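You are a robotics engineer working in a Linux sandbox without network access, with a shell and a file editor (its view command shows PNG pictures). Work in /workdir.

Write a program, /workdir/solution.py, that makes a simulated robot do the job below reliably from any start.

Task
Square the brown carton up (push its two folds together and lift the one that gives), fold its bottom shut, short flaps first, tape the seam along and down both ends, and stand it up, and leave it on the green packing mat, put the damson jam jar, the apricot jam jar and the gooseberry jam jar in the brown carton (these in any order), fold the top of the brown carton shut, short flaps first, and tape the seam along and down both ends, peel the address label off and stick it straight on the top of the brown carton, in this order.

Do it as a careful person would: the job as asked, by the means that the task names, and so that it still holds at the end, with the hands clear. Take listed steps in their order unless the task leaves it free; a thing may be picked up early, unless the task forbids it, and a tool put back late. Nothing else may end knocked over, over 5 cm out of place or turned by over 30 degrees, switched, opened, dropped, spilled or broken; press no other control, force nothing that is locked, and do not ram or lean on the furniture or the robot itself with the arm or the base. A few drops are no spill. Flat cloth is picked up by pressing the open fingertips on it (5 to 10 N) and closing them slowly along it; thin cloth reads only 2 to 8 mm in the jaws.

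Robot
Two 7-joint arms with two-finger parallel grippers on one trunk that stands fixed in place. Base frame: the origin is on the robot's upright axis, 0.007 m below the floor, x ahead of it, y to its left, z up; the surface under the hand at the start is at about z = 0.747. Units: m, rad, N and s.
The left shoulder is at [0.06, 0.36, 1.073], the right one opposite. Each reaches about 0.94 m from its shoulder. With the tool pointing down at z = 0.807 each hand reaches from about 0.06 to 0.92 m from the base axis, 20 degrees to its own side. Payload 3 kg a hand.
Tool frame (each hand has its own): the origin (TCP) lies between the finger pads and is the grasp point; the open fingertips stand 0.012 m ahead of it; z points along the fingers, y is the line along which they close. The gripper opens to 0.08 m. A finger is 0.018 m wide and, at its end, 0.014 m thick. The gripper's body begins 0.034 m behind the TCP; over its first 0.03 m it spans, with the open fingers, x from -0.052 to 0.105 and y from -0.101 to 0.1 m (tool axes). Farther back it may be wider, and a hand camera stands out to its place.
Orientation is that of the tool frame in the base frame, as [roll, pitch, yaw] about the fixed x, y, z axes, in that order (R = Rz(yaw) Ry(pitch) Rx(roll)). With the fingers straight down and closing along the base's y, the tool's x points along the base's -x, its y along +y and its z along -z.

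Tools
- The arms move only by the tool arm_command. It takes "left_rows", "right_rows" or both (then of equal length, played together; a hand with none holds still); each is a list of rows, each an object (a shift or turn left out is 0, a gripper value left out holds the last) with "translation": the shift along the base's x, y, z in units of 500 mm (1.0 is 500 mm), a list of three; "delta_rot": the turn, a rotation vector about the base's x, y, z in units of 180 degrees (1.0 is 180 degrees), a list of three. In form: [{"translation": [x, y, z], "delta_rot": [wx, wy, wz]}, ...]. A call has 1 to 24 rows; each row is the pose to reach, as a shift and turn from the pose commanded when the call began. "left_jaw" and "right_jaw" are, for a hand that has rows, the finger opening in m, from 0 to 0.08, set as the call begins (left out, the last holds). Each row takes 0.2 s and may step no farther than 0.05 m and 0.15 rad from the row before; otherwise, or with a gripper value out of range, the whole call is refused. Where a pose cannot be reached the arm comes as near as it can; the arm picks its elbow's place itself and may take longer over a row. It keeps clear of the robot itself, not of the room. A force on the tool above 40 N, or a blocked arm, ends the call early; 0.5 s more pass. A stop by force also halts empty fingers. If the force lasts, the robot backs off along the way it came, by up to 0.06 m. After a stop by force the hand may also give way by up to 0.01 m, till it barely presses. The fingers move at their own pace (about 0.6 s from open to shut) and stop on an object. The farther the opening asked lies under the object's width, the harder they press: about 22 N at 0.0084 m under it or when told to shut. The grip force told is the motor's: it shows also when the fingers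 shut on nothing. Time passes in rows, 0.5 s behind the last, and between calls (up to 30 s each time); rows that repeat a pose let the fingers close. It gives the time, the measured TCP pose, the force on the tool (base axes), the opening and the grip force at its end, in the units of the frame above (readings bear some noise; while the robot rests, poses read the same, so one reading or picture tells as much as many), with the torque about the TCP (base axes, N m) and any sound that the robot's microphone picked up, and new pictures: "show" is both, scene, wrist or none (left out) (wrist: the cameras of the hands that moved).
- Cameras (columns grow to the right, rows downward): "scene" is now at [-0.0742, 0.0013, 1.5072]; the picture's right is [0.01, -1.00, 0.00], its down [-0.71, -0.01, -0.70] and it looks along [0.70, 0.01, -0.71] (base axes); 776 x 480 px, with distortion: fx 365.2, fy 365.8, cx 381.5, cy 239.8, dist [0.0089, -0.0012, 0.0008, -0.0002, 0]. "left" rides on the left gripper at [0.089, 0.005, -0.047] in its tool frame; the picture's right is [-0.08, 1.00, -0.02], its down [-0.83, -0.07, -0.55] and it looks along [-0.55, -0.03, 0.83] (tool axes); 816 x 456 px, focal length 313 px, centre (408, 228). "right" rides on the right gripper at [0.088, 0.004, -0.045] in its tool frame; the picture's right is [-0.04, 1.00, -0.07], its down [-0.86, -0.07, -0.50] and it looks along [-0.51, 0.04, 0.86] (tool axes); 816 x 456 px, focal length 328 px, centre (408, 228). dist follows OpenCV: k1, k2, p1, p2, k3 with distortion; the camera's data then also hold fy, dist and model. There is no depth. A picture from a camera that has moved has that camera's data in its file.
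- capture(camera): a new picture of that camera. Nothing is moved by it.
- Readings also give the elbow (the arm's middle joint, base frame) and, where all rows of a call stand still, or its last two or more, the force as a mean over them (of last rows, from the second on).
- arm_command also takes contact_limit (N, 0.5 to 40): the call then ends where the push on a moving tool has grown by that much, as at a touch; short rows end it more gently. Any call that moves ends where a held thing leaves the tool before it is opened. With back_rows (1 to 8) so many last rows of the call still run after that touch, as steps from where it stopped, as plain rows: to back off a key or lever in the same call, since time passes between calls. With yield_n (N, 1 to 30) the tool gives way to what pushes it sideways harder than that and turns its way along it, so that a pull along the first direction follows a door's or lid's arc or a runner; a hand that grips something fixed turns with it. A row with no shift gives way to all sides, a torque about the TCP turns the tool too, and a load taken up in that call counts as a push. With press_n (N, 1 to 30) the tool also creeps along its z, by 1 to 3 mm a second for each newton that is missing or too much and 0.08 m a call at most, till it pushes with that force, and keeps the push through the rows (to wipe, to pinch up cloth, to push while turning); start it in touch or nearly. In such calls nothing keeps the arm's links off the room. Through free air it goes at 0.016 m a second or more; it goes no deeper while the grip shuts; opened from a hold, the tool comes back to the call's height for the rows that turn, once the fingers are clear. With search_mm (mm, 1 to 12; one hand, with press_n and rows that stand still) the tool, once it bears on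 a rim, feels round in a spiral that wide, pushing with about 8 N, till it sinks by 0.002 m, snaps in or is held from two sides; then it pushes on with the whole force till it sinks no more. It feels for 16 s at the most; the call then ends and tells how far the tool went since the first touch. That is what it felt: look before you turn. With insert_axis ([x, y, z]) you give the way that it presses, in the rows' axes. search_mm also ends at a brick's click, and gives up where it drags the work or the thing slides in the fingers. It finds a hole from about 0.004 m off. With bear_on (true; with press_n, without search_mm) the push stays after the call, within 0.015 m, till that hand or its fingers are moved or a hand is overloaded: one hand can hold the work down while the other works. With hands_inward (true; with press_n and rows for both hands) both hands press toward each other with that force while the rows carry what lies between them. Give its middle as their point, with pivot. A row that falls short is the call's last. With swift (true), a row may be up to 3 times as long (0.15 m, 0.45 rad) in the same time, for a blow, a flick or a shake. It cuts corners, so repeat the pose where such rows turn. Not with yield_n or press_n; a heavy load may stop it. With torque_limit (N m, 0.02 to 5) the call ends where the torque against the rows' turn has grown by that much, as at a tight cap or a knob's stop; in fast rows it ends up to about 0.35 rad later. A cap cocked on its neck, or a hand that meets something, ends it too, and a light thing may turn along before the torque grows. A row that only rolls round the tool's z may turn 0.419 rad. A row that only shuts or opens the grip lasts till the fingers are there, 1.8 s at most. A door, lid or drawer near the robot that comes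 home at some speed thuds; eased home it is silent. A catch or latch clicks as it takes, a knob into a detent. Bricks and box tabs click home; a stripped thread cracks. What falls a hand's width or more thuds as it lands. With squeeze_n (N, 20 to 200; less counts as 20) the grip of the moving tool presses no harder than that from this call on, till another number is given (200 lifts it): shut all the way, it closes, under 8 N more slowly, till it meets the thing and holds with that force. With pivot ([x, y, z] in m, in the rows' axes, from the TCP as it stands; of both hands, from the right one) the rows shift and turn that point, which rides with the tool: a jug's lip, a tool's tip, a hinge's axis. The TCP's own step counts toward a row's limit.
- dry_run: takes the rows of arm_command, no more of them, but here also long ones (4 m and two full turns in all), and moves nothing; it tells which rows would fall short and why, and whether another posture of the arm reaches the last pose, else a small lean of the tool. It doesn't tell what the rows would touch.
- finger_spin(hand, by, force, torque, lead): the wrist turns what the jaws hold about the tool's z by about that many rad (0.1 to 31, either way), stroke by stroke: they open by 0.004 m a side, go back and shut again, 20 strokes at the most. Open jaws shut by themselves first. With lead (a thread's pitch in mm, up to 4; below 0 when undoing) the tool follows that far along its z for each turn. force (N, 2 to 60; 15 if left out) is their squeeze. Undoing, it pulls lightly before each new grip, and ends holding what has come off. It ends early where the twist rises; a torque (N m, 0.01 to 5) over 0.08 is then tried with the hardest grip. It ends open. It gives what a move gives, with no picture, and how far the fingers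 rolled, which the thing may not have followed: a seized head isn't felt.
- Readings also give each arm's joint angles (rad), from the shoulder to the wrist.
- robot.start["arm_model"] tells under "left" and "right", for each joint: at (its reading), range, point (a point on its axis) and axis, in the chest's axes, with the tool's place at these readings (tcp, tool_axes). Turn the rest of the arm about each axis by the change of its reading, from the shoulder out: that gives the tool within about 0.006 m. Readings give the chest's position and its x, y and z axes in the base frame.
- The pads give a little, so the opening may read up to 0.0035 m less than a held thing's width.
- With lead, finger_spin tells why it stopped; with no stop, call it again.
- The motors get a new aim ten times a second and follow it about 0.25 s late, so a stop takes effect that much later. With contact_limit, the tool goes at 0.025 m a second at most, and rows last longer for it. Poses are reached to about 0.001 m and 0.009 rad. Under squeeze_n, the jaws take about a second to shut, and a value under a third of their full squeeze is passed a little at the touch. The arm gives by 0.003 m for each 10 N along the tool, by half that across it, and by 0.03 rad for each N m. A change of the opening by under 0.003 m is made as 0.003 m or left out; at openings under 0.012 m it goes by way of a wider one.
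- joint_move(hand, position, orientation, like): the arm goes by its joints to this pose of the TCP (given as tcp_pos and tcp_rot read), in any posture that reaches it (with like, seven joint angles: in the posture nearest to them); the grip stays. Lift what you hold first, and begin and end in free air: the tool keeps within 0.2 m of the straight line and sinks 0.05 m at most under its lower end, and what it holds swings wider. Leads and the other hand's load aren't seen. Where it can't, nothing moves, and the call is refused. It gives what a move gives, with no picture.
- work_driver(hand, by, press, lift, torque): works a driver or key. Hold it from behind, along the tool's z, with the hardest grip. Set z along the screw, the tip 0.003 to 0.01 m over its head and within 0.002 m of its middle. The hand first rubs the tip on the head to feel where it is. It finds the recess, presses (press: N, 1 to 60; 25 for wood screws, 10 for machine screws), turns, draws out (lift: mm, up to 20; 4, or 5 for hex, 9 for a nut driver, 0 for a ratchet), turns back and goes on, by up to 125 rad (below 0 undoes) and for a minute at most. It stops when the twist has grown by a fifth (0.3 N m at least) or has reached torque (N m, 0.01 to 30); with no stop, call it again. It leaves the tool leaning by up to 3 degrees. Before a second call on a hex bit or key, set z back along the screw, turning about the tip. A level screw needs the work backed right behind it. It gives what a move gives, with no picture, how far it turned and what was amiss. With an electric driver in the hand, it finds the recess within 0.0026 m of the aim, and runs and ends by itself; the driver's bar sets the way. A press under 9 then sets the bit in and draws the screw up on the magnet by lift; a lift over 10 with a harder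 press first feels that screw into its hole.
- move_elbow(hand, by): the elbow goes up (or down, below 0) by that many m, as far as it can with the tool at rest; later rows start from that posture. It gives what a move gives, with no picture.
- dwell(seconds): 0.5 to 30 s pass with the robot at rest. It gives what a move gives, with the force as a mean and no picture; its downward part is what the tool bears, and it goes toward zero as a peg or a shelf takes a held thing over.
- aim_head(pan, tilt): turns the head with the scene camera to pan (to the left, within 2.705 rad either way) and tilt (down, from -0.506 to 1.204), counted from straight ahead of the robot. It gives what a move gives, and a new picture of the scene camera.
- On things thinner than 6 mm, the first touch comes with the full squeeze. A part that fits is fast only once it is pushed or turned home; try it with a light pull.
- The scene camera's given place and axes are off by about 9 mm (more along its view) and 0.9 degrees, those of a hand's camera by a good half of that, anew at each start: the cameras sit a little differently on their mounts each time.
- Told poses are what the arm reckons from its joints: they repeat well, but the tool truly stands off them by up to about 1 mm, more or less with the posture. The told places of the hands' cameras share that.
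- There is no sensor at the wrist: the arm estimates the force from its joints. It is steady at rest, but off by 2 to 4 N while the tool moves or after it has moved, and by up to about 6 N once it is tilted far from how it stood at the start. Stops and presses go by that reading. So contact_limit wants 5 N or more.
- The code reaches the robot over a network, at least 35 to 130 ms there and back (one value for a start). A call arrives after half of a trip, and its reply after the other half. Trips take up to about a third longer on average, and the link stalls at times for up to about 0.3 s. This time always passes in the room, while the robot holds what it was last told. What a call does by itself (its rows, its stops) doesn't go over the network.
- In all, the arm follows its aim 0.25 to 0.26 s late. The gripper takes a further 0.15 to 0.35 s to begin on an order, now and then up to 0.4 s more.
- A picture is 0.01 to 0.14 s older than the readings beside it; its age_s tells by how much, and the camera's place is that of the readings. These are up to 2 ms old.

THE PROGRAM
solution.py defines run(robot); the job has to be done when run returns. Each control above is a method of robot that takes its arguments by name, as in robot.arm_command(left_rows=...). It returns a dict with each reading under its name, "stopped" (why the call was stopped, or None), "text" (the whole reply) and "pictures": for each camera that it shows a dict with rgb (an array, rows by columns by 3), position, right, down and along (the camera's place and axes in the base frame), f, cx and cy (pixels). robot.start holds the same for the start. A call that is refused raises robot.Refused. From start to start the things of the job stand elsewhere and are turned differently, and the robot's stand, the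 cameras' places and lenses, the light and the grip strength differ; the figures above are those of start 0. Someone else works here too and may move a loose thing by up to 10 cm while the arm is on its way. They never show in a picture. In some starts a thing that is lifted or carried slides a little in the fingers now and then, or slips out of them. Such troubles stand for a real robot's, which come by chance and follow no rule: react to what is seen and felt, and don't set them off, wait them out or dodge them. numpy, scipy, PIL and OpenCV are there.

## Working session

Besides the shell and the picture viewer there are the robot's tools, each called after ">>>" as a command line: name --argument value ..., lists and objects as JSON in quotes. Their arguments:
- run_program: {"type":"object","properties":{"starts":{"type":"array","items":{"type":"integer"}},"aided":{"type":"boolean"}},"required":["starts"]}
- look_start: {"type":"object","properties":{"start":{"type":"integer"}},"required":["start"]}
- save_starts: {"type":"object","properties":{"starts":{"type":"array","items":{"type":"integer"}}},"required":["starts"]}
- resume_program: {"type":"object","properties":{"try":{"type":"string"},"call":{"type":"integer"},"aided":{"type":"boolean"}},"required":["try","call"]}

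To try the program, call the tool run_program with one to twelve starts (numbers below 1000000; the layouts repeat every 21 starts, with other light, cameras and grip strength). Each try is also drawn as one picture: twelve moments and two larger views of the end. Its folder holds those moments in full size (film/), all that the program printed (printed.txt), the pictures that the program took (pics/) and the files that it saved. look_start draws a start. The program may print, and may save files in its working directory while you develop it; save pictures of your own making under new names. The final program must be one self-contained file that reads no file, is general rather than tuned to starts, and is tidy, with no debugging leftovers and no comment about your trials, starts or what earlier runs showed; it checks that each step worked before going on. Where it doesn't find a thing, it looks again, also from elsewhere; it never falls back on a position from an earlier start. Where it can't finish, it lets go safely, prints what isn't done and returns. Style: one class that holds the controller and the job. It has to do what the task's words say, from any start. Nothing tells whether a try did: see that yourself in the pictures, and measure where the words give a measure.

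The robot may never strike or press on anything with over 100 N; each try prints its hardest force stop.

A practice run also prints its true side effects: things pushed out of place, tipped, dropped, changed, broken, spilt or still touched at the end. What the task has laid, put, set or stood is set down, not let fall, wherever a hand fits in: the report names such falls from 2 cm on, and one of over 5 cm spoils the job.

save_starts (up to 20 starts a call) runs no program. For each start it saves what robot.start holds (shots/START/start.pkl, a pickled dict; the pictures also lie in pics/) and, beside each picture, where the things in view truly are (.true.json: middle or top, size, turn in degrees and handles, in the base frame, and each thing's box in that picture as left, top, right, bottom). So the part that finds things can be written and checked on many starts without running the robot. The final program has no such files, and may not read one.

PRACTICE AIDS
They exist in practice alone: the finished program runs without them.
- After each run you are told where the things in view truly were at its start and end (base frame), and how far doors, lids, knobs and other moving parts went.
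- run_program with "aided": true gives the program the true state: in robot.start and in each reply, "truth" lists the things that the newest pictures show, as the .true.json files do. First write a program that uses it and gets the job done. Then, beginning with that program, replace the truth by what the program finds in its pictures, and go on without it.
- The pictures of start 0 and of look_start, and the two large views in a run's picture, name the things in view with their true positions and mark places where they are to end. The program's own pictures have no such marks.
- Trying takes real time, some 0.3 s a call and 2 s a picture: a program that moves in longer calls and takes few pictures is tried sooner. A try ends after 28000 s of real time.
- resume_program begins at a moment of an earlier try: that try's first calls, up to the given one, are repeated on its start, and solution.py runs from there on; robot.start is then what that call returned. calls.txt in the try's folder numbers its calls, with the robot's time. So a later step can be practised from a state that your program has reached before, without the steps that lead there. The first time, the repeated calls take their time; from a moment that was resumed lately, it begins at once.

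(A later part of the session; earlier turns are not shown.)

```bash
cd /workdir; sed -n 1,400p src/d_job.py
```

```text
    # ------------------------------------------------------------------ keeping track

    def tour(self, aside=0.0):
        """Pictures of the whole table, with the hands' cameras turned every way."""
        def pose(hand, x, y, z, bearing, tilt):
            return vec(x - aside, SIDE[hand] * (y + aside), z + aside), leaning(heading(SIDE[hand] * bearing * DEG), tilt)

        for hand in SIDE:
            self.swing(hand, pose(hand, 0.5, 0.42, 1.1, 180, 10))
        shots = self.look('scene', *SIDE)
        for view in ((0.56, 0.19, 1.03, 165, 0), (0.68, 0.24, 1.03, 30, -15), (0.64, 0.24, 1.08, 90, 15)):
            self.move_both(pose, view, jaw=0.08)
            shots += self.look(*SIDE)
        return shots

    def seek(self, name, find, shots=None):
        """Finds a thing in the given pictures, or else in new ones from elsewhere."""
        found = find(shots) if shots else None
        for aside in (0.0, 0.04, 0.08):
            found = found or find(self.tour(aside))
        if not found:
            raise RuntimeError(f'the {name} is not to be found')
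        return found

    def home_in(self, hand, name, find, thing, hover):
        """Hovers over a thing and follows it till it is seen where the hand expects it."""
        def is_expected(found):
            return found and np.linalg.norm(found['place'] - thing['place']) < 0.012

        for _ in range(5):
            hover(thing)
            seen = find(self.look(hand, 'scene'), near=thing['place'])
            if is_expected(seen):
                return seen
            self.shift(hand, 0.06 * Z)
            if not seen:
                self.let_go()
                seen = self.seek(name, find)
                if is_expected(seen):
                    hover(seen)
                    return seen
            thing = seen
        raise RuntimeError(f'the {name} cannot be pinned down')

    def expect(self, stance, place, yaw):
        """The carton as it would be in another stance and place."""
        return {**self.box, 'stance': stance, 'yaw': yaw, 'place': vec(*place[:2], self.table + STANCES[stance][1])}

    def inspect(self, loose=None, others=()):
        """Looks at the carton from three sides; others are the stances that it may have instead of the expected."""
        for aside in (0.0, 0.05, 0.1):
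            self.stand_by(aside=aside)
            self.move_both(self.aim.get, (), jaw=0.08)
            self.shots = self.look('scene', *SIDE)
            box = self.find_carton(self.shots, self.box, loose)
            if box['match'] < 0.55:
                guesses = [self.expect(stance, box['place'], self.box['yaw'] + quarter * np.pi / 2)
                           for stance in {self.box['stance'], *others} for quarter in (0, -1, 1)]
                box = max([box] + [self.find_carton(self.shots, guess, loose) for guess in guesses],
                          key=lambda found: found['score'])
            if box['match'] > 0.35:
                self.box = box
                return
        raise RuntimeError('the carton is not to be made out')

    def check_unmoved(self):
        """Breaks off if card now shows where the last look saw the table, or the mat where it saw card."""
        before, now = self.shots[0], self.look('scene')[0]
        pixels = self.project(now, self.table_top(0.005, near=self.box['place'], span=0.3)[:, None] + ring(0.005, [0], 6))
        changed = (self.shows(before, pixels, ['table', 'mat']) & self.shows(now, pixels, ['card'])
                   | self.shows(before, pixels, ['card']) & self.shows(now, pixels, ['mat']))
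        if changed.all(1).sum() > 25:
            raise InterruptedError('the carton has moved')

    def attempt(self, action, *arguments):
        try:
            action(*arguments)
            return True
        except InterruptedError:
            self.let_go()
            return False

    def achieve(self, action, done, tries=3, **expected):
        """Repeats an action on the carton, with a look after each time, till it has worked."""
        for _ in range(tries):
            if done():
                return True
            self.attempt(action)
            self.inspect(**expected)
        return done()

    @staticmethod
    def require(fact, failure):
        if not fact:
            raise RuntimeError(failure)

    def is_at(self, goal, distance, angle):
        return (np.linalg.norm((self.box['place'] - goal['place'])[:2]) < distance
                and abs(wrap(self.box['yaw'] - goal['yaw'])) < angle * DEG)

    def ahead_and_left(self):
        return turn(Z, self.box['yaw']).T[:2]

    # ------------------------------------------------------------------ making room

    def survey(self):
        """Finds everything, and chooses where to square the carton (bay), work on it (bench) and keep the jars."""
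        self.box = self.seek('carton', self.find_flat_carton)
        shots = self.overview[0]
        self.balance(shots)
        self.mat = self.seek('mat', self.find_mat, shots)
        self.gun = self.seek('tape gun', self.find_gun, shots)
        self.label = self.seek('label', self.find_label, shots)
        for kind, name in LIDS.items():
            self.jars[kind] = self.seek(name + ' jar', partial(self.find_jar, kind=kind), shots)
        self.plan(shots)

    def plan(self, shots):
        feeder = posed(self.label, np.vstack([border(0.12, 0.12) + 0.04 * X, border(*LABEL[:2])]))
        roll = np.vstack(self.gun_shape(self.gun)[0][0][::2])
        handle = posed(self.gun, grid(np.linspace(-0.188, -0.06, 6), (-0.037, -0.017), [0]))
        hands, cameras = ((-0.118, 0.118), (-0.28, 0.16)), ((-0.035, 0.035), (-0.37, 0.23))
        x, y, _ = self.mat['place']

        def merit(bay):
            room = min(clearance(np.vstack([feeder, roll]), bay, hands, cameras).min(),
                       clearance(handle, bay, hands).min(), 0.02)
            return (room + 0.1 * min(clearance(handle, bay, cameras).min(), 0.01) - 0.03 * abs(bay['yaw'])
                    - abs(bay['place'] - 0.67 * X) @ (0.06, 0.03, 0))

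        places = grid(np.arange(max(0.6, x - 0.13), x + 0.01, 0.01), y + np.arange(-0.1, 0.13, 0.01), [self.table])
        self.bay = max(({'place': place, 'yaw': yaw} for place in places for yaw in np.arange(-12, 13, 4) * DEG), key=merit)
        easiest = vec(0.66, min(-0.06, 0.66 - x, feeder[:, 1].min() - 0.215), self.table)
        on_mat = np.clip((easiest - self.mat['place']) @ turn(Z, self.mat['yaw']), (-0.043, -0.1, 0), (0.043, 0.1, 0))
        self.bench = {'place': posed(self.mat, on_mat), 'yaw': 0.0}

        spots = posed(self.mat, grid(np.arange(-0.15, 0.1, 0.01), np.arange(-0.615, -0.35, 0.01), [0]))
        bare = self.share(shots, (spots[:, None] + ring(0.05, [0], 8))[:, :, None], ['table']).min(1)
        room = np.min([clearance(spots, self.gun, ((-0.19, 0.125), (-0.075, 0.055)), ((-0.135, -0.04), (-0.13, 0.075))),
                       clearance(spots, self.bay, hands, cameras), 0.8 - np.hypot(*(spots - SHOULDER).T[:2]),
                       *[np.hypot(*(spots - jar['place']).T[:2]) - 0.03 for jar in self.jars.values()]], axis=0)
        for kind in LIDS:
            self.spots[kind] = spots[np.argmax(np.minimum(room, 0.05) + 0.1 * np.minimum(bare, 0.25)
                                               - spots @ (0.01, 0.02, 0))]
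            room[np.linalg.norm(spots - self.spots[kind], axis=1) < 0.078] = -1

    def lift_jar(self, kind, height):
        """Takes a jar by its lid with the right hand; returns the tool's axes."""
        def grip_pose(jar, above):
            reach = (jar['place'] - SHOULDER) * (1, 1, 0)
            lack = np.linalg.norm(reach) - 0.75
            axes = leaning(unit(reach), -280 * lack) if lack > 0.02 else leaning(-unit(reach), 0)
            return vec(*jar['place'][:2], self.table + height) - above * axes[:, 2], axes

        def hover(jar):
            self.swing('right', grip_pose(jar, 0.16))
            self.move('right', grip_pose(jar, 0.05), jaw=0.062)

        find = partial(self.find_jar, kind=kind)
        jar = self.jars[kind] = self.home_in('right', LIDS[kind] + ' jar', find, self.jars[kind], hover)
        self.move('right', moved(grip_pose(jar, 0), 0.025 * Z), grip_pose(jar, 0), step=0.012)
        self.grasp('right', 0.034, 0.056)
        self.shift('right', 0.03 * Z, step=0.006)
        self.move('right', grip_pose(jar, 0.1), step=0.02)
        return self.aim['right'][1]

    def park_jar(self, kind):
        height, spot = JAR - 0.004, self.spots[kind]
        axes = self.lift_jar(kind, height)
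        down = vec(*spot[:2], self.table + height), axes
        self.move('right', moved(down, 0.085 * Z), moved(down, 0.012 * Z), step=0.025)
        self.jars[kind] = {'place': spot + JAR * Z}
        self.parked.add(kind)
        self.move('right', down, step=0.004)
        self.grip('right', 0.062)
        self.shift('right', 0.13 * Z)

    def make_room(self):
        self.survey()
        for kind in sorted(LIDS, key=lambda lid: np.linalg.norm(self.jars[lid]['place'] - SHOULDER)):
            self.require(any(self.attempt(self.park_jar, kind) for _ in range(4)), 'a jar is in the way')
        self.inspect()
        self.achieve(self.drag, lambda: self.is_at(self.bay, 0.008, 4), tries=6)
        self.require(self.is_at(self.bay, 0.02, 12), 'the flat carton will not slide')

    def drag(self):
        """Slides the flat carton toward the bay under the fingertips; circling helps it to follow a wide turn."""
        hand = 'left' if max(posed(thing, -0.06 * Y)[1] for thing in (self.box, self.bay)) > 0.03 else 'right'
        twist = np.clip(wrap(self.bay['yaw'] - self.box['yaw']), -1.6, 1.6)
        bearing = (wrap(self.box['yaw'] + twist / 2 - SIDE[hand] * 0.6, np.pi) + SIDE[hand] * (np.pi / 2 + 0.6)
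                   - twist / 2)

        def pose(thing, share, height):
            return posed(thing, vec(0, -0.06, height)), leaning(heading(bearing + share * twist), 0)

        self.swing(hand, pose(self.box, 0, 0.16))
        self.move(hand, pose(self.box, 0, 0.1), jaw=0.08)
        self.check_unmoved()
        self.move(hand, pose(self.box, 0, 0.029), step=0.015)
        self.touch(hand, 0.02)
        height = self.aim[hand][0][2] - self.table
        circles = int(abs(twist) / (35 * DEG) + 0.8)
        way = [pose(self.bay, 0 if circles else 1.2, height)]
        way += [moved(pose(self.bay, 1.15 * k, height), 0.02 * (X - heading(2 * np.pi * circles * k)))
                for k in np.linspace(0, 1, 12 * circles + 1)[1:]]
        self.move(hand, *way, step=0.014)
        self.box = self.expect('lying', self.bay['place'], self.box['yaw'] + 0.9 * twist)
        self.shift(hand, 0.2 * Z)

    # ------------------------------------------------------------------ erecting the carton

    def fold_pose(self, hand, across, height, tilt):
        """The fingertips' inner edge beside the lying carton."""
        left = self.ahead_and_left()[1]
        point = vec(*self.box['place'][:2], self.felt.get(hand, self.table) + height) + across * left
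        return tip(point, leaning(SIDE[hand] * left, tilt), -0.009)

    def push_square(self):
        """Pushes the two folds together, lifts the right one and bends it past square, for it springs back."""
        start = max(self.box['angle'] / DEG, 2) if self.box['angle'] > 5 * DEG else 2

        def pose(hand, angle, gap=0.0, above=0.0):
            eased = min(1, angle / 34)
            slide = np.diff(np.interp((start, angle), (25, 70), (0, -0.04)))[0]
            if hand == 'left':
                across = 0.0927 + 0.006 * eased + np.interp(angle, (68, 84, 92), (0, 0.012, 0.026))
                return self.fold_pose(hand, across + slide + gap, 0.0025 + 0.005 * eased + above, 7.5 + 10.5 * eased)
            across = -0.092 - 0.007 * eased - WIDTH * np.cos(angle * DEG)
            height = 0.0045 + WIDTH * np.sin(angle * DEG) - 0.005 * eased + np.interp(angle, (100, 135), (0, 0.002))
            return self.fold_pose(hand, across + slide - gap, height + above, 4)

        self.move_both(pose, (start, 0.018, 0.11), jaw=0.05)
        self.check_unmoved()
        self.move_both(pose, (start, 0.018, 0.005), step=0.02)
        if not self.felt and start == 2:
            self.feel_table()
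        self.move_both(pose, (start, 0.014), (start,), step=0.004)
        self.move_both(pose, *[(angle,) for angle in np.linspace(start, max(start, 92), 46)])
        left = self.ahead_and_left()[1]
        self.shift('left', 0.01 * left, 0.02 * left + 0.1 * Z, 0.17 * left + 0.2 * Z)
        self.move('right', *[pose('right', angle) for angle in range(94, 135, 2)])
        self.wait(8)
        self.move('right', *[pose('right', angle, 0, 0.002) for angle in range(130, 99, -5)], pose('right', 96, 0, 0.012),
                  pose('right', 92, 0, 0.08))
        self.box = {**self.box, 'angle': np.pi / 2, 'place': self.box['place'] - 0.04 * (start < 45) * left}

    def feel_table(self):
        """Touches the table beside both folds, and tunes the cameras to the height found."""
        felt = {}
        for hand, across in (('right', -0.255), ('left', 0.115)):
            self.move(hand, self.fold_pose(hand, across, 0.007, 0))
            felt[hand] = self.table + 0.007 - self.touch(hand, 0.02)
        self.felt, self.table = felt, np.mean(list(felt.values()))
        self.calibrate(0.0004)
        self.box = self.expect('lying', self.box['place'], self.box['yaw'])

    def square_up(self):
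        self.achieve(self.push_square, lambda: self.box['angle'] > 80 * DEG, tries=4, loose='angle')
        self.require(self.box['angle'] > 70 * DEG, 'the carton will not open')

    def tip_up(self, stance, yaw):
        """Takes the lying carton by its upper near flap and tips it up over its far edge onto the bench."""
        ahead, left = self.ahead_and_left()
        corners = (self.panels(self.box) - vec(0, 0, self.table)) @ turn(Z, self.box['yaw'])
        depth = STANCES[stance][1]
        middle = corners[::3].mean((0, 1))
        height = corners[::3].mean(1)[:, 2].max()
        length = depth + 0.056 + (SHORT_RIM if self.box['stance'] == 'on end' else LONG_RIM)
        edge = ahead * (middle[0] + depth) + left * middle[1] + self.table * Z
        x, y, _ = self.bench['place']
        goal = vec(min(x, 0.66 - 0.3 * y * (stance == 'upright')), y, self.table)
        reach = edge - length * ahead - SHOULDER
        skew = np.clip(np.arctan2(reach[1], reach[0]) - 30 * DEG - wrap(self.box['yaw']), -0.3, 0.15)

        def pose(share, back=0.0):
            tilt = turn(Z, wrap(self.box['yaw']) * (1 - share)) @ turn(Y, share * np.pi / 2)
            pivot = edge + share * (goal - height / 2 * X - edge)
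            return pivot + tilt @ vec(-length - back, 0, height), tilt @ frame(heading(skew), -Y)

        self.swing('right', moved(pose(0, 0.03), (0.33 - height) * Z))
        self.move('right', pose(0, 0.045), jaw=0.04, step=0.03)
        self.check_unmoved()
        self.move('right', pose(0), step=0.015)
        self.grasp('right', 0.0015, 0.008)
        self.move('right', *[pose(share) for share in np.linspace(0.125, 1, 8)], step=0.015, swivel=0.07)
        self.box = self.expect(stance, goal, yaw)
        self.grip('right', 0.04)
        self.shift('right', 0.04 * Z, vec(-0.06, -0.04, 0.09), step=0.02)

    def slide_to(self, goal, wall):
        """Slides and turns the standing carton by the upright flap of the wall in that direction of its own frame."""
        start = dict(self.box)
        rim = 0.056 + (SHORT_RIM if wall[0] else LONG_RIM)

        def pose(share):
            yaw = start['yaw'] + share * wrap(goal['yaw'] - start['yaw'])
            place = start['place'] + share * (goal['place'] - start['place']) * (1, 1, 0)
            side = turn(Z, yaw) @ np.cross(wall, Z)
            return posed({'place': place, 'yaw': yaw}, wall * (END, FLANK, 0) + rim * Z), leaning(side, 15)

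        self.move('right', moved(pose(0), 0.045 * Z), jaw=0.05)
        self.check_unmoved()
        self.move('right', pose(0), step=0.015)
        self.grasp('right', 0.0015, 0.008)
        self.move('right', *[pose(share) for share in np.linspace(0.125, 1, 8)], step=0.015, swivel=0.1)
        self.box = self.expect(start['stance'], goal['place'], goal['yaw'])
        self.grip('right', 0.04)
        self.shift('right', 0.04 * Z, vec(-0.04, -0.04, 0.08), step=0.02)

    def crease_bottom_short_flaps(self):
        """Bends both short flaps deep into the inverted carton, so that they spring back to level."""
        def pose(hand, outward, height, tilt=30):
            out = SIDE[hand] * self.ahead_and_left()[0]
            axes = leaning(out, tilt, self.ahead_and_left()[1])
            return tip(self.box['place'] + out * (END + outward) + Z * (SHORT_RIM + height), axes, y=-SIDE[hand] * 0.04)

        for hand in SIDE:
            self.swing(hand, pose(hand, 0.03, 0.15))
        self.move_both(pose, (0.03, 0.1), jaw=0.08)
        self.check_unmoved()
        self.move_both(pose, (0.03, 0.055))
        way = [(-0.035, 0.02), (-0.03, 0), (-0.028, -0.018), (-0.024, -0.026), (-0.019, -0.03, 25)]
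        self.move_both(pose, (-0.02, 0.045), *way, (-0.016, -0.031, 22.5), step=0.008)
        self.wait(10)
        self.box['flaps'][BOTTOM, SHORT] = np.pi / 2
        self.move_both(pose, *way[::-1], (-0.035, 0.04), (0, 0.14), step=0.012)

    def flap_pose(self, hand, angle, radius, tilt, above=0.0, face=1):
        """Both fingertips on the outer (face 1) or inner face of the long flap on that hand's side."""
        out = SIDE[hand] * self.ahead_and_left()[1]
        point = self.on_flap(out, FLANK, LONG_RIM + above, angle, radius, face)
        return tip(point, leaning(out, tilt), -0.0085 * face)

    def end_flap_pose(self, hand, angle, radius, above=0.0, *, face, tilt, aside, finger):
        """One fingertip on a short flap: the near one for the left hand, the far one for the right."""
        ahead, out = SIDE[hand] * self.ahead_and_left()
        axes = leaning(out, tilt)
        point = self.on_flap(-ahead, END, SHORT_RIM + above, angle, radius, face) + aside * out
        return tip(point, axes, 0.0085, -finger * np.sign(axes[:, 1] @ ahead))

    def on_flap(self, out, distance, rim, angle, radius, face):
        cos, sin = np.cos(angle * DEG), np.sin(angle * DEG)
        return (self.box['place'] + out * distance + Z * rim + radius * (Z * cos - out * sin)
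                + face * BOARD / 2 * (out * cos + Z * sin))

    def crease_bottom_long_flaps(self):
        self.move_both(self.flap_pose, (-25, 0.055, 20, 0.06), jaw=0.04)
        self.check_unmoved()
        self.move_both(self.flap_pose, (-25, 0.055, 20))
        way = [(angle, np.interp(angle, (15, 60), (0.052, 0.045)), 20) for angle in (0, 15, 30, 45, 60, 72, 83, 95)]
        self.move_both(self.flap_pose, *way, step=0.008, softly=True)
        self.wait(10)
        self.box['flaps'][BOTTOM, LONG] = 52 * DEG
        self.move_both(self.flap_pose, *way[:2:-1], (20, 0.09, 20), (0, 0.13, 20), step=0.012)

    def shut_bottom(self):
        def flaps(which):
            return self.box['flaps'][BOTTOM, which].min() / DEG

        def turn_to(goal):
            return self.achieve(lambda: self.slide_to(goal, -Y), lambda: self.is_at(goal, 0.035, 9))

        self.require(self.achieve(lambda: self.tip_up('inverted', np.pi / 2), lambda: self.box['stance'] == 'inverted',
                                  others=['lying']), 'the carton will not stand on its top flaps')
        place = np.minimum(self.bench['place'], (0.665, 1, 1))
        for _ in range(3):
            self.require(turn_to({'place': place, 'yaw': np.pi / 2}), 'the carton will not turn')
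            self.box['flaps'][BOTTOM, SHORT] = 0
            self.achieve(self.crease_bottom_short_flaps, lambda: flaps(SHORT) > 45, loose=BOTTOM)
            self.require(turn_to({'place': place + 0.01 * X, 'yaw': 2 * DEG}), 'the carton will not turn')
            if self.achieve(self.crease_bottom_long_flaps, lambda: flaps(LONG) > 35, tries=2, loose=BOTTOM):
                return
        raise RuntimeError('the bottom flaps will not fold')

    def tumble(self):
        """Takes the inverted carton between both hands and lays it on its far end."""
        start, left = self.box['place'], self.ahead_and_left()[1]
        goal = self.expect('on end', vec(0.7, self.bench['place'][1]), self.box['yaw'])

        def pose(hand, gap, share, above=0.0):
            out, tilt = SIDE[hand] * left, turn(left, share * np.pi / 2)
            hold = start + share * (goal['place'] - start) + tilt @ (0.022 * Z - 0.055 * np.cross(left, Z))
            return tip(hold + (0.074 + gap) * out + above * Z, tilt @ turn(left, -38 * DEG) @ frame(-out, Z))

        for hand in SIDE:
            self.swing(hand, pose(hand, 0.07, 0, 0.16))
        self.move_both(pose, (0.04, 0, 0.07), jaw=0.04)
        self.check_unmoved()
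        self.move_both(pose, (0.015, 0, 0.02), (0.01, 0), step=0.02)
        self.move_both(pose, (-0.006, 0), step=0.005)
        self.move_both(pose, *[(-0.006, k, 0.008 + 0.05 * abs(np.sin(np.pi * k)) ** 0.9) for k in np.linspace(0, 1, 13)],
                       step=0.01, swivel=0.07)
        self.box = goal
        self.move_both(pose, (-0.006, 1), (0.012, 1), step=0.004)
        self.move_both(pose, (0.02, 1, 0.04), (0.08, 1, 0.17), step=0.03)

    def stand_up(self):
        def turn_over():
            if self.box['stance'] == 'inverted':
```

```bash
cd /workdir; sed -n 400,740p src/d_job.py
```

```text
            if self.box['stance'] == 'inverted':
                self.tumble()
            else:
                self.tip_up('upright', 0.0)

        self.require(self.achieve(turn_over, lambda: self.box['stance'] == 'upright', tries=6,
                                  others=['inverted', 'on end', 'on its side', 'upright']), 'the carton will not stand')
        self.require(self.achieve(lambda: self.slide_to(self.bench, X), lambda: self.is_at(self.bench, 0.012, 4)),
                     'the carton will not slide onto the mat')

    # ------------------------------------------------------------------ taping

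    def gun_pose(self, gun, above=0.0):
        """The hand on the lying gun's handle, leaning back so that the handle's end is propped against it."""
        return posed(gun, HANDLE + above * vec(-0.3, 0, 1)), leaning(-heading(gun['yaw']), 17)

    def take_gun(self):
        def hover(gun):
            self.swing('right', self.gun_pose(gun, 0.16))
            self.move('right', self.gun_pose(gun, 0.1), jaw=0.08)

        self.gun = self.home_in('right', 'tape gun', self.find_gun, self.gun, hover)
        self.move('right', self.gun_pose(self.gun, 0.03), jaw=0.05, step=0.015)
        self.move('right', self.gun_pose(self.gun), step=0.006)
        self.grasp('right', 0.016, 0.028)
        self.shift('right', 0.02 * Z, step=0.005)
        self.move('right', self.gun_pose(self.gun, 0.15), step=0.015)

    def hold_of_gun(self, slip=(0, 0, 0)):
        """The gun's origin and axes in the tool frame, after it slid by (x, z) and drooped in the fingers."""
        axes = leaning(-X, 17).T @ turn(Y, slip[2])
        return axes @ (vec(slip[0], 0, slip[1]) - HANDLE), axes

    def gauge_gun(self):
        """Sees how the gun sits in the hand."""
        shots = self.look('scene', 'left')
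        place, axes = self.pose('right')
        (solids, kinds), = self.gun_shape({'place': 0 * Z, 'yaw': 0})

        def shape(state):
            origin, held = self.hold_of_gun(state['slip'])
            return [([place + (origin + solid @ held.T) @ axes.T for solid in solids], kinds)]

        fits = [self.fit(shots, shape, {'slip': droop * Z}, {'slip': vec(0.005, 0.003, 0.04)}, (6, 4, 3, 3))
                for droop in (0, -0.1, 0.1, -0.2, 0.2)]
        seen = max(fits, key=lambda fitted: fitted['match'] * (1 - 1.5 * abs(fitted['slip'][2])))
        return seen['slip'] if seen['match'] > 0.12 else np.zeros(3)

    def roller_pose(self, slip, roller, axes):
        """The tool pose that puts the gun's roller there, with the gun's axes so."""
        origin, held = self.hold_of_gun(slip)
        return roller - axes @ held.T @ (origin + held @ ROLLER), axes @ held.T

    def return_gun(self):
        self.move('right', self.gun_pose(self.gun, 0.15), step=0.03, swivel=0.1)
        self.move('right', moved(self.gun_pose(self.gun), 0.03 * Z), step=0.02)
        self.move('right', self.gun_pose(self.gun), step=0.004)
        self.grip('right', 0.05)
        self.move('right', self.gun_pose(self.gun, 0.17), step=0.02)

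    def lay_tape(self, end):
        """Lays tape up the far end, along the seam and down the near end while the left hand holds the flaps down.

        Tells whether it was heard to take all the way down both ends.
        """
        ahead, left = self.ahead_and_left()
        top, slip, stuck = self.box['place'] + LID * Z, np.zeros(3), []

        def gun(along, height, pitch, aside=0.0):
            nose = ahead * np.cos(pitch * DEG) - Z * np.sin(pitch * DEG)
            return self.roller_pose(slip, top + along * ahead + height * Z - aside * left,
                                    np.column_stack([nose, np.cross(nose, left), -left]))

        def holder(along, aside, height, tilt=42, bearing=28):
            out = turn(Z, -bearing * DEG) @ -ahead
            return tip(top + along * ahead + aside * left + height * Z, leaning(out, tilt), 0.0085)

        def roll(*stages, step=0.004):
            self.move('right', *[gun(*stage) for stage in stages], step=step, swivel=0.06)

        def press_on(side, depth, pitch):
            """Presses the roller on one end, bit by bit and at last with a tap, till tape is heard to run off."""
            roll((0.126 * side - 0.003, -depth, pitch - 2), (0.121 * side - 0.002, -depth, pitch), step=0.008)
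            idle = self.force('right')
            for distance in np.arange(0.115, 0.102, -0.003):
                roll((distance * side, -depth, pitch))
                if self.heard('rip') or (self.force('right') - idle) @ ahead * side > 8:
                    break
            if not self.heard('rip'):
                roll(*[((distance + gap) * side, -depth, pitch) for gap in (0.01, 0.01, -0.005)], step=0.016)
            stuck.append(self.heard('rip'))
            roll((0.126 * side - 0.003, -depth, pitch - 2), step=0.008)

        self.move('right', gun(0.1, 0.1, 30, 0.22), step=0.025, swivel=0.1)
        slip = self.gauge_gun()
        self.swing('left', holder(-0.072, 0, 0.11))
        self.check_unmoved()
        self.move('left', holder(-0.072, 0, 0.045), jaw=0.07, step=0.01)
        self.move('left', holder(-0.072, 0, 0.006), holder(-0.072, 0, -0.0078), jaw=0.044, step=0.006, softly=True)
        self.move('right', gun(0.13, 0.03, 72), gun(0.127, -0.015, 81), step=0.02, swivel=0.08)
        for depth in LEG[::-1]:
            press_on(1, depth - 0.001, 87)
        roll((0.12, 0.022, 78), (0.092, 0.024, 82), (0.092, 0.017, 82), step=0.008)
        self.touch('right', 0.018)
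        slip[0] += self.aim['right'][0][2] - gun(0.092, 0.0065, 82)[0][2]
        roll((-0.01, 0.007, 82))
        self.box['flaps'][end] = np.pi / 2
        self.move('left', holder(-0.08, 0, 0.04), holder(-0.06, 0.1, 0.05, 30, 70), holder(0.04, 0.055, 0.03, 25, 90),
                  jaw=0.08, step=0.02)
        self.move('left', *[holder(0.04, 0.05, height, 25, 90) for height in (0.006, -0.008)], step=0.008, softly=True)
        roll((-0.01, 0.006, 82), (-0.097, 0.0075, 72))
        roll((-0.1, 0.022, 70), (-0.11, 0.022, 32), (-0.129, 0.016, 30), step=0.008)
        for depth in LEG:
            press_on(-1, depth + 0.002, 32)
        roll((-0.145, -LEG[-1], 30), (-0.15, 0, 30, 0.1), (-0.1, 0.08, 30, 0.2), step=0.012)
        self.shift('left', 0.03 * Z, 0.14 * Z + 0.06 * left - 0.04 * ahead)
        return all(stuck)

    def tape_cover(self):
        """The share of the seam that shows more orange than the card to either side of it."""
        strips = posed(self.box, grid(np.linspace(-0.093, 0.093, 11), (-0.047, -0.011, 0.011, 0.047), [LID]))
        tints = [self.sample(shot, shot.hue, strips).sum(-1).reshape(-1, 4) @ vec(-0.5, 0.5, 0.5, -0.5)
                 for shot in self.shots]
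        return (np.nan_to_num(tints).max(0) > 0.17).mean()

    def tape(self, end):
        for _ in range(3):
            self.require(any(self.attempt(self.take_gun) for _ in range(4)), 'the tape gun cannot be held')
            try:
                ends_taped = self.lay_tape(end)
            except InterruptedError:
                ends_taped = False
                for hand in SIDE:
                    self.attempt(self.shift, hand, 0.05 * Z, vec(0, 0.1 * SIDE[hand], 0.14))
            if 0.012 < self.reply['right_grip_width'] < 0.03:
                self.attempt(self.return_gun)
            self.inspect()
            if ends_taped and self.tape_cover() > 0.95:
                return
        self.require(self.tape_cover() > 0.6, 'the tape does not hold')

    # ------------------------------------------------------------------ filling and shutting

    def flare_long_flaps(self):
        def pose(hand, angle, radius=0.05, above=0.0):
            return self.flap_pose(hand, angle, radius, np.interp(angle, (-90, 0), (5, 18)), above, face=-1)

        self.move_both(pose, (18, 0.055, 0.05), jaw=0.08)
        self.check_unmoved()
        self.move_both(pose, (18, 0.055), step=0.02)
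        self.move_both(pose, *[(angle,) for angle in range(0, -106, -15)], step=0.008)
        self.wait(5)
        self.box['flaps'][TOP, LONG] = -60 * DEG
        self.move_both(pose, (-90, 0.05, 0.03), (-60, 0.05, 0.14), step=0.015)

    def hold_far_flap(self):
        ahead, left = self.ahead_and_left()
        pose = posed(self.box, vec(END, -0.03, SHORT_RIM + 0.058)), leaning(-left, 15)
        self.move('right', moved(pose, 0.045 * Z - 0.015 * ahead), jaw=0.06)
        self.check_unmoved()
        self.move('right', moved(pose, -0.005 * ahead), pose, step=0.02)
        if self.box['flaps'][TOP, 1] < 25 * DEG:
            self.grasp('right', 0.0015, 0.008)

    def flare_near_flap(self):
        pose = partial(self.end_flap_pose, 'left', face=-1, tilt=10, aside=0.015, finger=-0.04)
        self.hold_far_flap()
        self.move('left', pose(-20, 0.055, 0.06), pose(14, 0.055, 0.035), pose(14, 0.055), jaw=0.08)
        self.move('left', *[pose(angle, 0.05) for angle in range(0, -106, -15)], step=0.008)
        self.wait(5)
        self.box['flaps'][TOP, 3] = -60 * DEG
        self.move('left', pose(-90, 0.05, 0.03), pose(-60, 0.05, 0.13), step=0.015)
        self.grip('right', 0.05)
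        self.shift('right', vec(-0.01, 0, 0.045), vec(-0.08, -0.08, 0.11), step=0.02)

    def seat_pose(self, seat):
        return posed(self.box, vec(*seat, JAR + 2 * BOARD - LID)), leaning(-self.ahead_and_left()[0], 0)

    def load_jar(self, kind, seat):
        down = self.seat_pose(seat)
        self.lift_jar(kind, JAR)
        self.shift('right', 0.08 * Z, step=0.025)
        self.move('right', moved(down, 0.17 * Z), moved(down, 0.11 * Z), step=0.025, swivel=0.1)
        self.move('right', moved(down, 0.01 * Z), step=0.01)
        self.move('right', down, step=0.003)
        self.grip('right', self.reply['right_grip_width'] + 0.011)
        self.shift('right', 0.05 * Z, step=0.01)

    def jar_is_in(self, kind, seat):
        self.move('right', moved(self.seat_pose(seat), 0.18 * Z))
        inside = posed(self.box, patch(LENGTH - 0.04, WIDTH - 0.04, 21) + 0.01 * Z)
        return self.agreement(self.look('right'), [(ring(0.01, [0]), self.lid_colours(kind))], inside).max() > 0.8

    def fill(self):
        """Bends the top flaps out of the hand's way and sets the jars in."""
        for flare, which in ((self.flare_long_flaps, LONG), (self.flare_near_flap, 3)):
            self.require(self.achieve(flare, lambda: self.box['flaps'][TOP, which].max() < -40 * DEG, loose=TOP),
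                         'the top flaps will not open')
        for kind, seat in zip(LIDS, ((-0.06, 0.018), (-0.002, -0.022), (0.046, 0.02))):
            for _ in range(4):
                self.attempt(self.load_jar, kind, seat)
                is_in = self.jar_is_in(kind, seat)
                self.inspect(loose=TOP)
                if is_in:
                    break
            else:
                raise RuntimeError(f'the {LIDS[kind]} jar is not in the carton')

    def crease_top(self):
        """Folds the short flaps in and, while the far one is held down, the long flaps over them."""
        near = partial(self.end_flap_pose, 'left', face=1, tilt=20, aside=0.045, finger=-0.054)
        far = partial(self.end_flap_pose, 'right', face=1, tilt=15, aside=0.045, finger=0.04)
        rising = [(-72, 0.06), (-45, 0.056), (-20, 0.052), (0, 0.05)]
        self.hold_far_flap()
        self.move('left', near(-78, 0.085, 0.12), near(-78, 0.085), jaw=0.08)
        self.move('left', *[near(*stage) for stage in rising + [(30, 0.046), (60, 0.04), (75, 0.037), (91, 0.035)]],
                  step=0.008)
        self.grip('right', 0.08)
        self.move('right', *[far(*stage) for stage in ((0, 0.046), (20, 0.046), (45, 0.05), (70, 0.056), (82, 0.06),
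                                                       (92, 0.06))], step=0.008)
        for hand in SIDE:
            self.shift(hand, 0.06 * Z, step=0.015)
            self.move(hand, self.flap_pose(hand, -78, 0.085, 10, 0.06), self.flap_pose(hand, -78, 0.085, 10))
            self.move(hand, *[self.flap_pose(hand, angle, radius, np.interp(angle, (-70, 0), (10, 20)))
                              for angle, radius in rising + [(30, 0.048), (60, 0.045), (80, 0.045), (94, 0.045)]],
                      step=0.008, softly=True)
        self.wait(10)
        self.box['flaps'][TOP] = vec(47, 88, 47, 88) * DEG
        self.move_both(self.flap_pose, (70, 0.05, 20), (40, 0.05, 20), (0, 0.05, 20, 0.05), (0, 0.05, 20, 0.12), step=0.012)

    def shut_top(self):
        def is_folded():
            return self.box['flaps'][TOP, LONG].min() > 30 * DEG and self.box['flaps'][TOP, SHORT].min() > 5 * DEG

        self.require(self.achieve(self.crease_top, is_folded, loose=TOP), 'the top flaps will not fold')
        self.box['flaps'][TOP, SHORT] = np.pi / 2

    # ------------------------------------------------------------------ labelling

    def label_pose(self, thing, along, height, slope):
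        """The fingertips, one above the other, sloping down along a label's length.

        The wrist cannot bend straight up from the forearm, so the fingers point a little to one side of it.
        """
        reach = self.label['place'] - SHOULDER * (1, -1, 1)
        off = wrap(self.label['yaw'] - np.arctan2(reach[1], reach[0]))
        side = 1 if off > -8 * DEG else -1
        fingers = heading(thing['yaw']) * np.cos(slope * DEG) - Z * np.sin(slope * DEG)
        axes = frame(fingers, heading(thing['yaw'] + side * np.pi / 2)) @ turn(Y, max(22 * DEG - side * off, 0))
        return tip(posed(thing, vec(along, 0, height)), axes)

    def peel_label(self):
        def hover(label):
            self.swing('left', self.label_pose(label, -0.06, 0.13, 35))
            self.move('left', self.label_pose(label, -0.05, 0.08, 40), jaw=0.04)

        self.label = self.home_in('left', 'label', self.find_label, self.label, hover)
        pose = partial(self.label_pose, self.label)
        self.move('left', pose(-0.07, 0.02, 30), step=0.02)
        self.move('left', pose(-0.055, 0.007, 30), pose(-0.0275, 0.004, 30), step=0.008)
        self.grip('left', 0.012)
        self.grip('left', 0, squeeze=20)
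        self.move('left', pose(-0.008, 0.1, 30), step=0.003)

    def lay_label(self):
        """Lays the label's free end on the carton, where the right hand holds it while the left comes off its glue."""
        ahead, left = self.ahead_and_left()
        spot = {**self.box, 'place': posed(self.box, vec(-0.036, 0.035, LID))}
        pose = partial(self.label_pose, spot, slope=35)
        pin = tip(posed(spot, 0.034 * X), leaning(unit(ahead - left), 22, 2 * ahead - left))
        way = [moved(pin, shift) for shift in (0.17 * Z - 0.26 * left, 0.04 * Z + 0.01 * ahead - 0.12 * left, 0.025 * Z)]
        self.grip('left', 0, squeeze=20)
        self.move('left', moved(self.aim['left'], 0.04 * Z), pose(-0.017, 0.11), pose(-0.017, 0.055), step=0.015, swivel=0.07)
        self.move('left', pose(-0.017, 0.042), pose(-0.025, 0.022), step=0.004)
        self.move('right', *way, jaw=0)
        self.move('right', moved(pin, 0.009 * Z), step=0.006)
        self.touch('right', 0.016)
        self.grip('left', 0.012)
        self.move('left', pose(-0.055, 0.032), step=0.003)
        self.move('right', *way[::-1], step=0.025)
        self.move('left', pose(-0.06, 0.16), step=0.02)

    def find_stuck_label(self):
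        marks = [(patch(0.07, 0.044, 3), ['white']), (border(0.11, 0.08), but('white'))]
        found = self.locate(self.shots, marks, 2 * LID, 0.012, np.arange(-90, 90, 12) * DEG, self.box['place'])
        label = self.settle(self.shots, self.sheet_shape(LABEL, 'white'), found)
        return label if label['match'] > 0.4 else None

    def press_label(self, label):
        axes = leaning(self.ahead_and_left()[1], 20)
        self.move('left', tip(label['place'] + 0.03 * Z, axes), jaw=0)
        for spot in posed(label, grid((0, 0.028, -0.028), (0, 0.018, -0.018), [0])):
            self.move('left', moved(self.aim['left'], 0.012 * Z), tip(spot + 0.007 * Z, axes), tip(spot - 0.003 * Z, axes),
                      step=0.01, softly=True)
        self.shift('left', 0.15 * Z)

    def stick_label(self):
        on_feeder, pressed = True, False
        for _ in range(4):
            label = self.find_stuck_label()
            if label:
                pressed = self.attempt(self.press_label, label)
            elif not on_feeder or self.attempt(self.peel_label):
                self.attempt(self.lay_label)
            self.inspect()
            if pressed:
                break
            on_feeder = self.find_label(self.shots, self.label['place'])
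        label = self.find_stuck_label()
        self.require(pressed and label, 'the label is not on the carton')
        self.require(abs(wrap(label['yaw'] - self.box['yaw'], np.pi)) < 10 * DEG, 'the label is askew')

    # ------------------------------------------------------------------ the job

    def steps(self):
        return [('make room', self.make_room), ('square the carton up', self.square_up),
                ('fold its bottom shut', self.shut_bottom), ('tape its bottom', partial(self.tape, BOTTOM)),
                ('stand it on the mat', self.stand_up), ('put the jars in', self.fill),
                ('fold its top shut', self.shut_top), ('tape its top', partial(self.tape, TOP)),
                ('stick the label on', self.stick_label)]

    def work(self):
        steps = self.steps()
        for index, (_, step) in enumerate(steps):
            try:
                step()
            except (RuntimeError, InterruptedError) as trouble:
                self.let_go()
                print(f'Not done ({trouble}):', ', '.join(name for name, _ in steps[index:]))
                return
        print('The carton is packed, taped and labelled.')


def run(robot):
    Packer(robot).work()
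```

```bash
cd /workdir/dev; cat lg.sh sum.sh; cat wrap.py; ls ../runs | tail -14; ls ../runs/064_start68 ../runs/064_start68/film; ./lg.sh 064_start68 80 118
```

```text
#!/bin/bash
# lg.sh RUN from to
awk -v a=$2 -v b=$3 '{ if ($1 ~ /^[0-9]+$/) n=$1; if (n>=a && n<=b) print }' /workdir/runs/$1*/log.txt | sed -E 's/ +/ /g; s/\. / /g; s/\(the readings.*//; s/; the commanded.*//' | cut -c1-${W:-140}
#!/bin/bash
# sum.sh run... : key lines of logs
for r in "$@"; do for d in /workdir/runs/$r; do echo "--- $(basename $d)"; grep -E "${P:-==|TRUE|!|####|felt|slip|cover}" $d/log.txt | sed -E 's/ +/ /g; s/\. / /g; s/; the commanded.*//' | cut -c1-${W:-170}; done; done

# ================= development harness =================
import pickle, sys, time, traceback, base64
np.set_printoptions(precision=3, suppress=True, linewidth=200)
LOG=open('log.txt','w')
def log(*a): print(*a,file=LOG,flush=True)
def _pivots(th):
    u=vec(-np.cos(th),np.sin(th),0); n=vec(-np.sin(th),-np.cos(th),0); P={}
    for e,g in(('top',1),('bottom',-1)):
        P['front '+e]=(vec(0,-0.0718,0.048*g),-g*X); P['back '+e]=(vec(0,-0.0682,0.048*g)+0.14*u,g*X)
        P['right '+e]=(vec(-0.1,-0.07,0.0443*g)+0.07*u+0.0018*n,g*u); P['left '+e]=(vec(0.1,-0.07,0.0443*g)+0.07*u-0.0018*n,-g*u)
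    return P
class Tap:
    def __init__(s,robot):
        s.r=robot; s.Refused=robot.Refused; s.n=N0; s.T={}; s.fresh=set(); s.t=0; s.cpu=time.process_time()
        s.start=robot.start
        if 'left_tcp_pos' not in s.start: s.start=s.dwell(seconds=0.5)
    def __getattr__(s,name):
        def call(**kw):
            f=sys._getframe(1); chain=[]
            while f:
                n=f.f_code.co_name
                if n not in('order','glide','move','shift','move_both','attempt','achieve','<lambda>','<listcomp>','<genexpr>','work','run','<module>','step') and f.f_globals is globals(): chain.append((n,f.f_lineno))
                f=f.f_back
            who='<'.join(n for n,_ in chain[:2])+(':%d'%chain[0][1] if chain else '')
            try: o=getattr(s.r,name)(**kw)
            except s.Refused as e:
                log('  !! REFUSED',who,name,kw.get('hand'),np.round(kw.get('position',0),3),str(e)[:200]); raise
            s.n+=1
            if name!='capture': s.fresh=set()
            else:
                for t in o.get('truth') or []: s.T[t['name']]=t; s.fresh.add(t['name'])
            with open('hist.pkl','ab') as f: pickle.dump({**{k:v for k,v in o.items() if k!='pictures'},'who':who,'call':name,'n':s.n},f)
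            cpu=time.process_time()-s.cpu; s.cpu+=cpu
            if name not in('capture',) and not who.startswith('look'):
                hs=[h for h in SIDE if h+'_rows' in kw or kw.get('hand')==h or name=='dwell']
                ex=[l for l in o['text'].split('\n') if not l.startswith(('t:','left_','right_','chest','head pan','stops so far')) and 'joints allow' not in l and 'as was asked' not in l]
                log(s.n,'t%.0f'%o['t'],who,*['%s%s F%s w%.4f'%(h[0].upper(),np.array(o[h+'_tcp_pos']),np.round(o[h+'_wrist_force']).astype(int),o[h+'_grip_width']) for h in hs],*(['~' if all('heard' in l and 'thud' not in l for l in ex) else '!']+ex if ex else []),'cpu %.0f'%cpu if cpu>3 else '')
            return o
        return call
KEYS=('trim','cast','table','felt','jars','spots','parked','box','mat','gun','label','bay','bench')
class Dev(Packer):
    def truebox(s):
        r=s.robot; th=None
        for n,f in(('left',lambda a:a),('right',lambda a:a),('back',lambda a:180-a)):
            if 'brown carton %s wall'%n in r.fresh: th=f(r.T['brown carton %s wall'%n]['now'])*DEG
        if th is None: th=getattr(s,'th',np.pi/2)
        s.th=th; A=[];B=[]
        for k,(p,ax) in _pivots(th).items():
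            n='brown carton '+k+' flap'
            if n in r.fresh:
                t=r.T[n]
                for e in(-0.05,0.05): A.append(p+e*ax); B.append(vec(*t['pivot'])+e*vec(*t['axis']))
        if len(A)<6: return
        A=np.array(A);B=np.array(B); R,e=Rotation.align_vectors(B-B.mean(0),A-A.mean(0)); R=R.as_matrix()
        o=B.mean(0)-R@A.mean(0)
        c=o+R@(vec(0,-0.0736,0) if s.box['stance']=='lying' else vec(-0.07*np.cos(th),0.07*np.sin(th)-0.07,0))
        Q=Rotation.from_matrix(R@STANCES[s.box['stance']][0].T).as_euler('xyz')/DEG
        fl=[[r.T['brown carton %s %s flap'%(w,e)]['now'] if 'brown carton %s %s flap'%(w,e) in r.fresh else np.nan for w in('front','left','back','right')] for e in('bottom','top')]
        log('   TRUE err',((s.box['place']-c)*1000).round(1),'rpy',Q.round(1),'ang %.1f'%(th/DEG),np.round(fl).ravel())
    def show(s,tag):
        b=s.box
        log(s.robot.n,'== %s'%tag,b['stance'],b['place'],'yaw %.1f ang %.1f'%(b['yaw']/DEG,b['angle']/DEG),(b['flaps']/DEG).round().ravel(),'match %.2f'%b.get('match',0))
        s.truebox()
    def save(s):
        pickle.dump({k:getattr(s,k) for k in KEYS},open('state_%d.pkl'%s.robot.n,'wb'))
    def inspect(s,*a,**k):
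        Packer.inspect(s,*a,**k); s.show('inspect'); s.save()
    def survey(s):
        Packer.survey(s); s.show('survey')
        for k in('mat','gun','label','bay','bench'): log('   ',k,getattr(s,k)['place'],'%.1f'%(getattr(s,k)['yaw']/DEG),'%.2f'%getattr(s,k).get('match',0))
        log('    jars',[j['place'] for j in s.jars.values()],'spots',list(s.spots.values()))
        s.save()
    def calibrate(s,doubt):
        if s.overview: return Packer.calibrate(s,doubt)
    def feel_table(s):
        Packer.feel_table(s); log('   felt',s.felt,'true',s.robot.T.get('green packing mat',{}).get('top'))
    def gauge_gun(s):
        o=Packer.gauge_gun(s); log('   slip',o); return o
    def tape_cover(s,*a):
        o=Packer.tape_cover(s,*a); log('   cover',o.round(2)); return o
    def lay_tape(s,*a):
        try: o=Packer.lay_tape(s,*a)
        except InterruptedError as e: log(s.robot.n,'!! SNAG',str(e)[:200]); raise
        log('   cover ends',o); return o
    def home_in(s,hand,name,*a):
        o=Packer.home_in(s,hand,name,*a)
        log('   homed',name,o['place'],'%.1f %.2f'%(o.get('yaw',0)/DEG,o['match']),[(t.get('centre',t.get('top')),t.get('yaw')) for n,t in s.robot.T.items() if name.split()[0] in n and n in s.robot.fresh and 'feeder' not in n]); return o
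    def attempt(s,action,*a):
        def act(*a):
            try: action(*a)
            except InterruptedError as e: log(s.robot.n,'!! SNAG',str(e)[:200]); raise
        return Packer.attempt(s,act,*a)
    def steps(s):
        def wrapped(i,name,f):
            def step():
                log(s.robot.n,'#### STEP',i,name); s.save()
                try: f()
                except Exception as e: log('#### FAILED',traceback.format_exc()[-600:]); raise
            return name,step
        return [wrapped(i,*st) for i,st in enumerate(Packer.steps(s))][FIRST:LAST]
def run(robot):
    d=Dev(Tap(robot))
    if STATE: d.__dict__.update(pickle.loads(base64.b64decode(STATE)))
    if 'custom' in globals(): custom(d)
    else: d.work()
    log(d.robot.n,'#### END t%.0f cpu %.0f'%(d.reply['t'],time.process_time()))
062_start69
063_start69
064_start68
064_start71
064_start74
064_start75
064_start76
064_start77
064_start78
064_start79
064_start80
064_start81
064_start82
064_start83
../runs/064_start68:
calls.txt
film
film.png
hist.pkl
log.txt
pics
printed.txt
solution.py
state_0.pkl
state_116.pkl
state_132.pkl
state_150.pkl
state_167.pkl
state_18.pkl
state_185.pkl
state_201.pkl
state_217.pkl
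state_233.pkl
state_64.pkl
state_83.pkl

../runs/064_start68/film:
00_0s.png
01_30s.png
02_59s.png
03_82s.png
04_100s.png
05_126s.png
06_152s.png
07_211s.png
08_244s.png
09_282s.png
10_325s.png
11_345s.png
80 t125 wait<look:211 L[0.6 0.265 1.076] F[ 2 -2 -1] w0.0800 R[ 0.6 -0.214 1.076] F[ 2 -2 0] w0.0800 
83 == inspect lying [0.604 0.096 0.736] yaw 0.8 ang 2.0 [ 0 -0 1 1 1 0 1 1.] match 0.76
 TRUE err [ 0.6 -0.6 -0.1] rpy [-0.1 -0 0.7] ang 2.0 [nan 0 nan -0 nan 0 nan -0.]
83 #### STEP 1 square the carton up
84 t128 push_square<act:875 L[0.602 0.218 0.859] F[ 1 -1 -1] w0.0500 R[ 0.607 -0.164 0.867] F[ 1 -2 2] w0.0500 
85 t129 wait<look:211 L[0.602 0.218 0.859] F[ 1 -2 -1] w0.0500 R[ 0.608 -0.164 0.867] F[ 1 -2 2] w0.0500 
87 t132 push_square<act:877 L[0.602 0.218 0.755] F[ 2 -1 1] w0.0500 R[ 0.608 -0.164 0.762] F[0 0 1] w0.0500 
88 t132 feel_table<feel_table:894 R[ 0.608 -0.168 0.755] F[ 0 -1 2] w0.0500 
89 t133 touch<feel_table:217 R[ 0.608 -0.168 0.754] F[ 0 -1 2] w0.0500 
90 t134 touch<feel_table:217 R[ 0.608 -0.168 0.752] F[0 0 2] w0.0500 
91 t135 touch<feel_table:217 R[ 0.608 -0.168 0.751] F[ 0 -1 2] w0.0500 
92 t136 touch<feel_table:217 R[ 0.608 -0.168 0.75 ] F[ 1 -1 2] w0.0500 
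93 t137 touch<feel_table:217 R[ 0.608 -0.168 0.749] F[ 1 -1 3] w0.0498 
94 t138 touch<feel_table:217 R[ 0.609 -0.168 0.749] F[ 0 -2 7] w0.0500 
95 t138 touch<feel_table:217 R[ 0.609 -0.168 0.749] F[ 2 -2 8] w0.0500 
96 t139 feel_table<feel_table:894 L[0.602 0.22 0.755] F[ 1 -1 0] w0.0500 
97 t140 touch<feel_table:217 L[0.602 0.22 0.754] F[ 1 -1 -1] w0.0500 
98 t141 touch<feel_table:217 L[0.602 0.22 0.753] F[ 1 -1 -1] w0.0500 
99 t142 touch<feel_table:217 L[0.602 0.22 0.751] F[ 2 -1 0] w0.0500 
100 t143 touch<feel_table:217 L[0.602 0.22 0.749] F[ 1 -2 0] w0.0500 
101 t144 touch<feel_table:217 L[0.602 0.22 0.749] F[ 1 -1 2] w0.0500 
102 t144 touch<feel_table:217 L[0.602 0.22 0.749] F[ 0 -1 6] w0.0500 
 felt {'right': np.float64(0.7367), 'left': np.float64(0.7366)} true [0.723, 0.076, 0.736]
103 t147 push_square<act:880 L[0.603 0.206 0.751] F[ 0 13 2] w0.0500 R[ 0.608 -0.153 0.757] F[ 4 -12 2] w0.0500 
104 t152 push_square<act:881 L[0.603 0.187 0.754] F[1 0 2] w0.0500 R[ 0.608 -0.127 0.852] F[0 0 0] w0.0500 
105 t157 push_square<act:881 L[0.602 0.193 0.752] F[ 3 -2 -1] w0.0500 R[ 0.606 -0.049 0.888] F[ 2 -1 1] w0.0500 
106 t160 push_square<act:883 L[0.6 0.363 0.953] F[ 2 -2 -1] w0.0500 
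107 t165 push_square<act:884 R[0.605 0.044 0.85 ] F[1 0 2] w0.0500 
108 t173 wait<push_square:211 L[0.6 0.363 0.953] F[ 1 -2 -1] w0.0500 R[0.605 0.044 0.85 ] F[1 0 2] w0.0500 
109 t176 push_square<act:886 R[ 0.606 -0.049 0.968] F[ 2 -1 1] w0.0500 
110 t177 swing<stand_by:259 L[0.6 0.295 1.077] F[ 3 -2 -1] w0.0500 
111 t180 swing<stand_by:259 R[ 0.6 -0.184 1.077] F[ 2 -1 0] w0.0500 
112 t181 inspect<inspect:696 L[0.6 0.296 1.077] F[ 2 -3 1] w0.0800 R[ 0.6 -0.184 1.077] F[ 2 -1 0] w0.0800 
113 t182 wait<look:211 L[0.6 0.296 1.077] F[ 2 -3 1] w0.0800 R[ 0.6 -0.184 1.077] F[2 0 0] w0.0800 
116 == inspect lying [ 0.609 -0.076 0.737] yaw 1.7 ang 179.8 [1 0 1 1 2 1 1 1.] match 0.63
 TRUE err [ 4.6 -139.2 -0.4] rpy [0.1 0 1.3] ang 2.0 [nan nan 0 -0 nan nan -0 0.]
116 #### STEP 2 fold its bottom shut
117 t187 swing<tip_up:259 R[ 0.473 -0.01 1.067] F[ 2 -2 1] w0.0800 
118 t190 tip_up<act:924 R[ 0.459 -0.011 0.743] F[ 0 -3 3] w0.0400 
```

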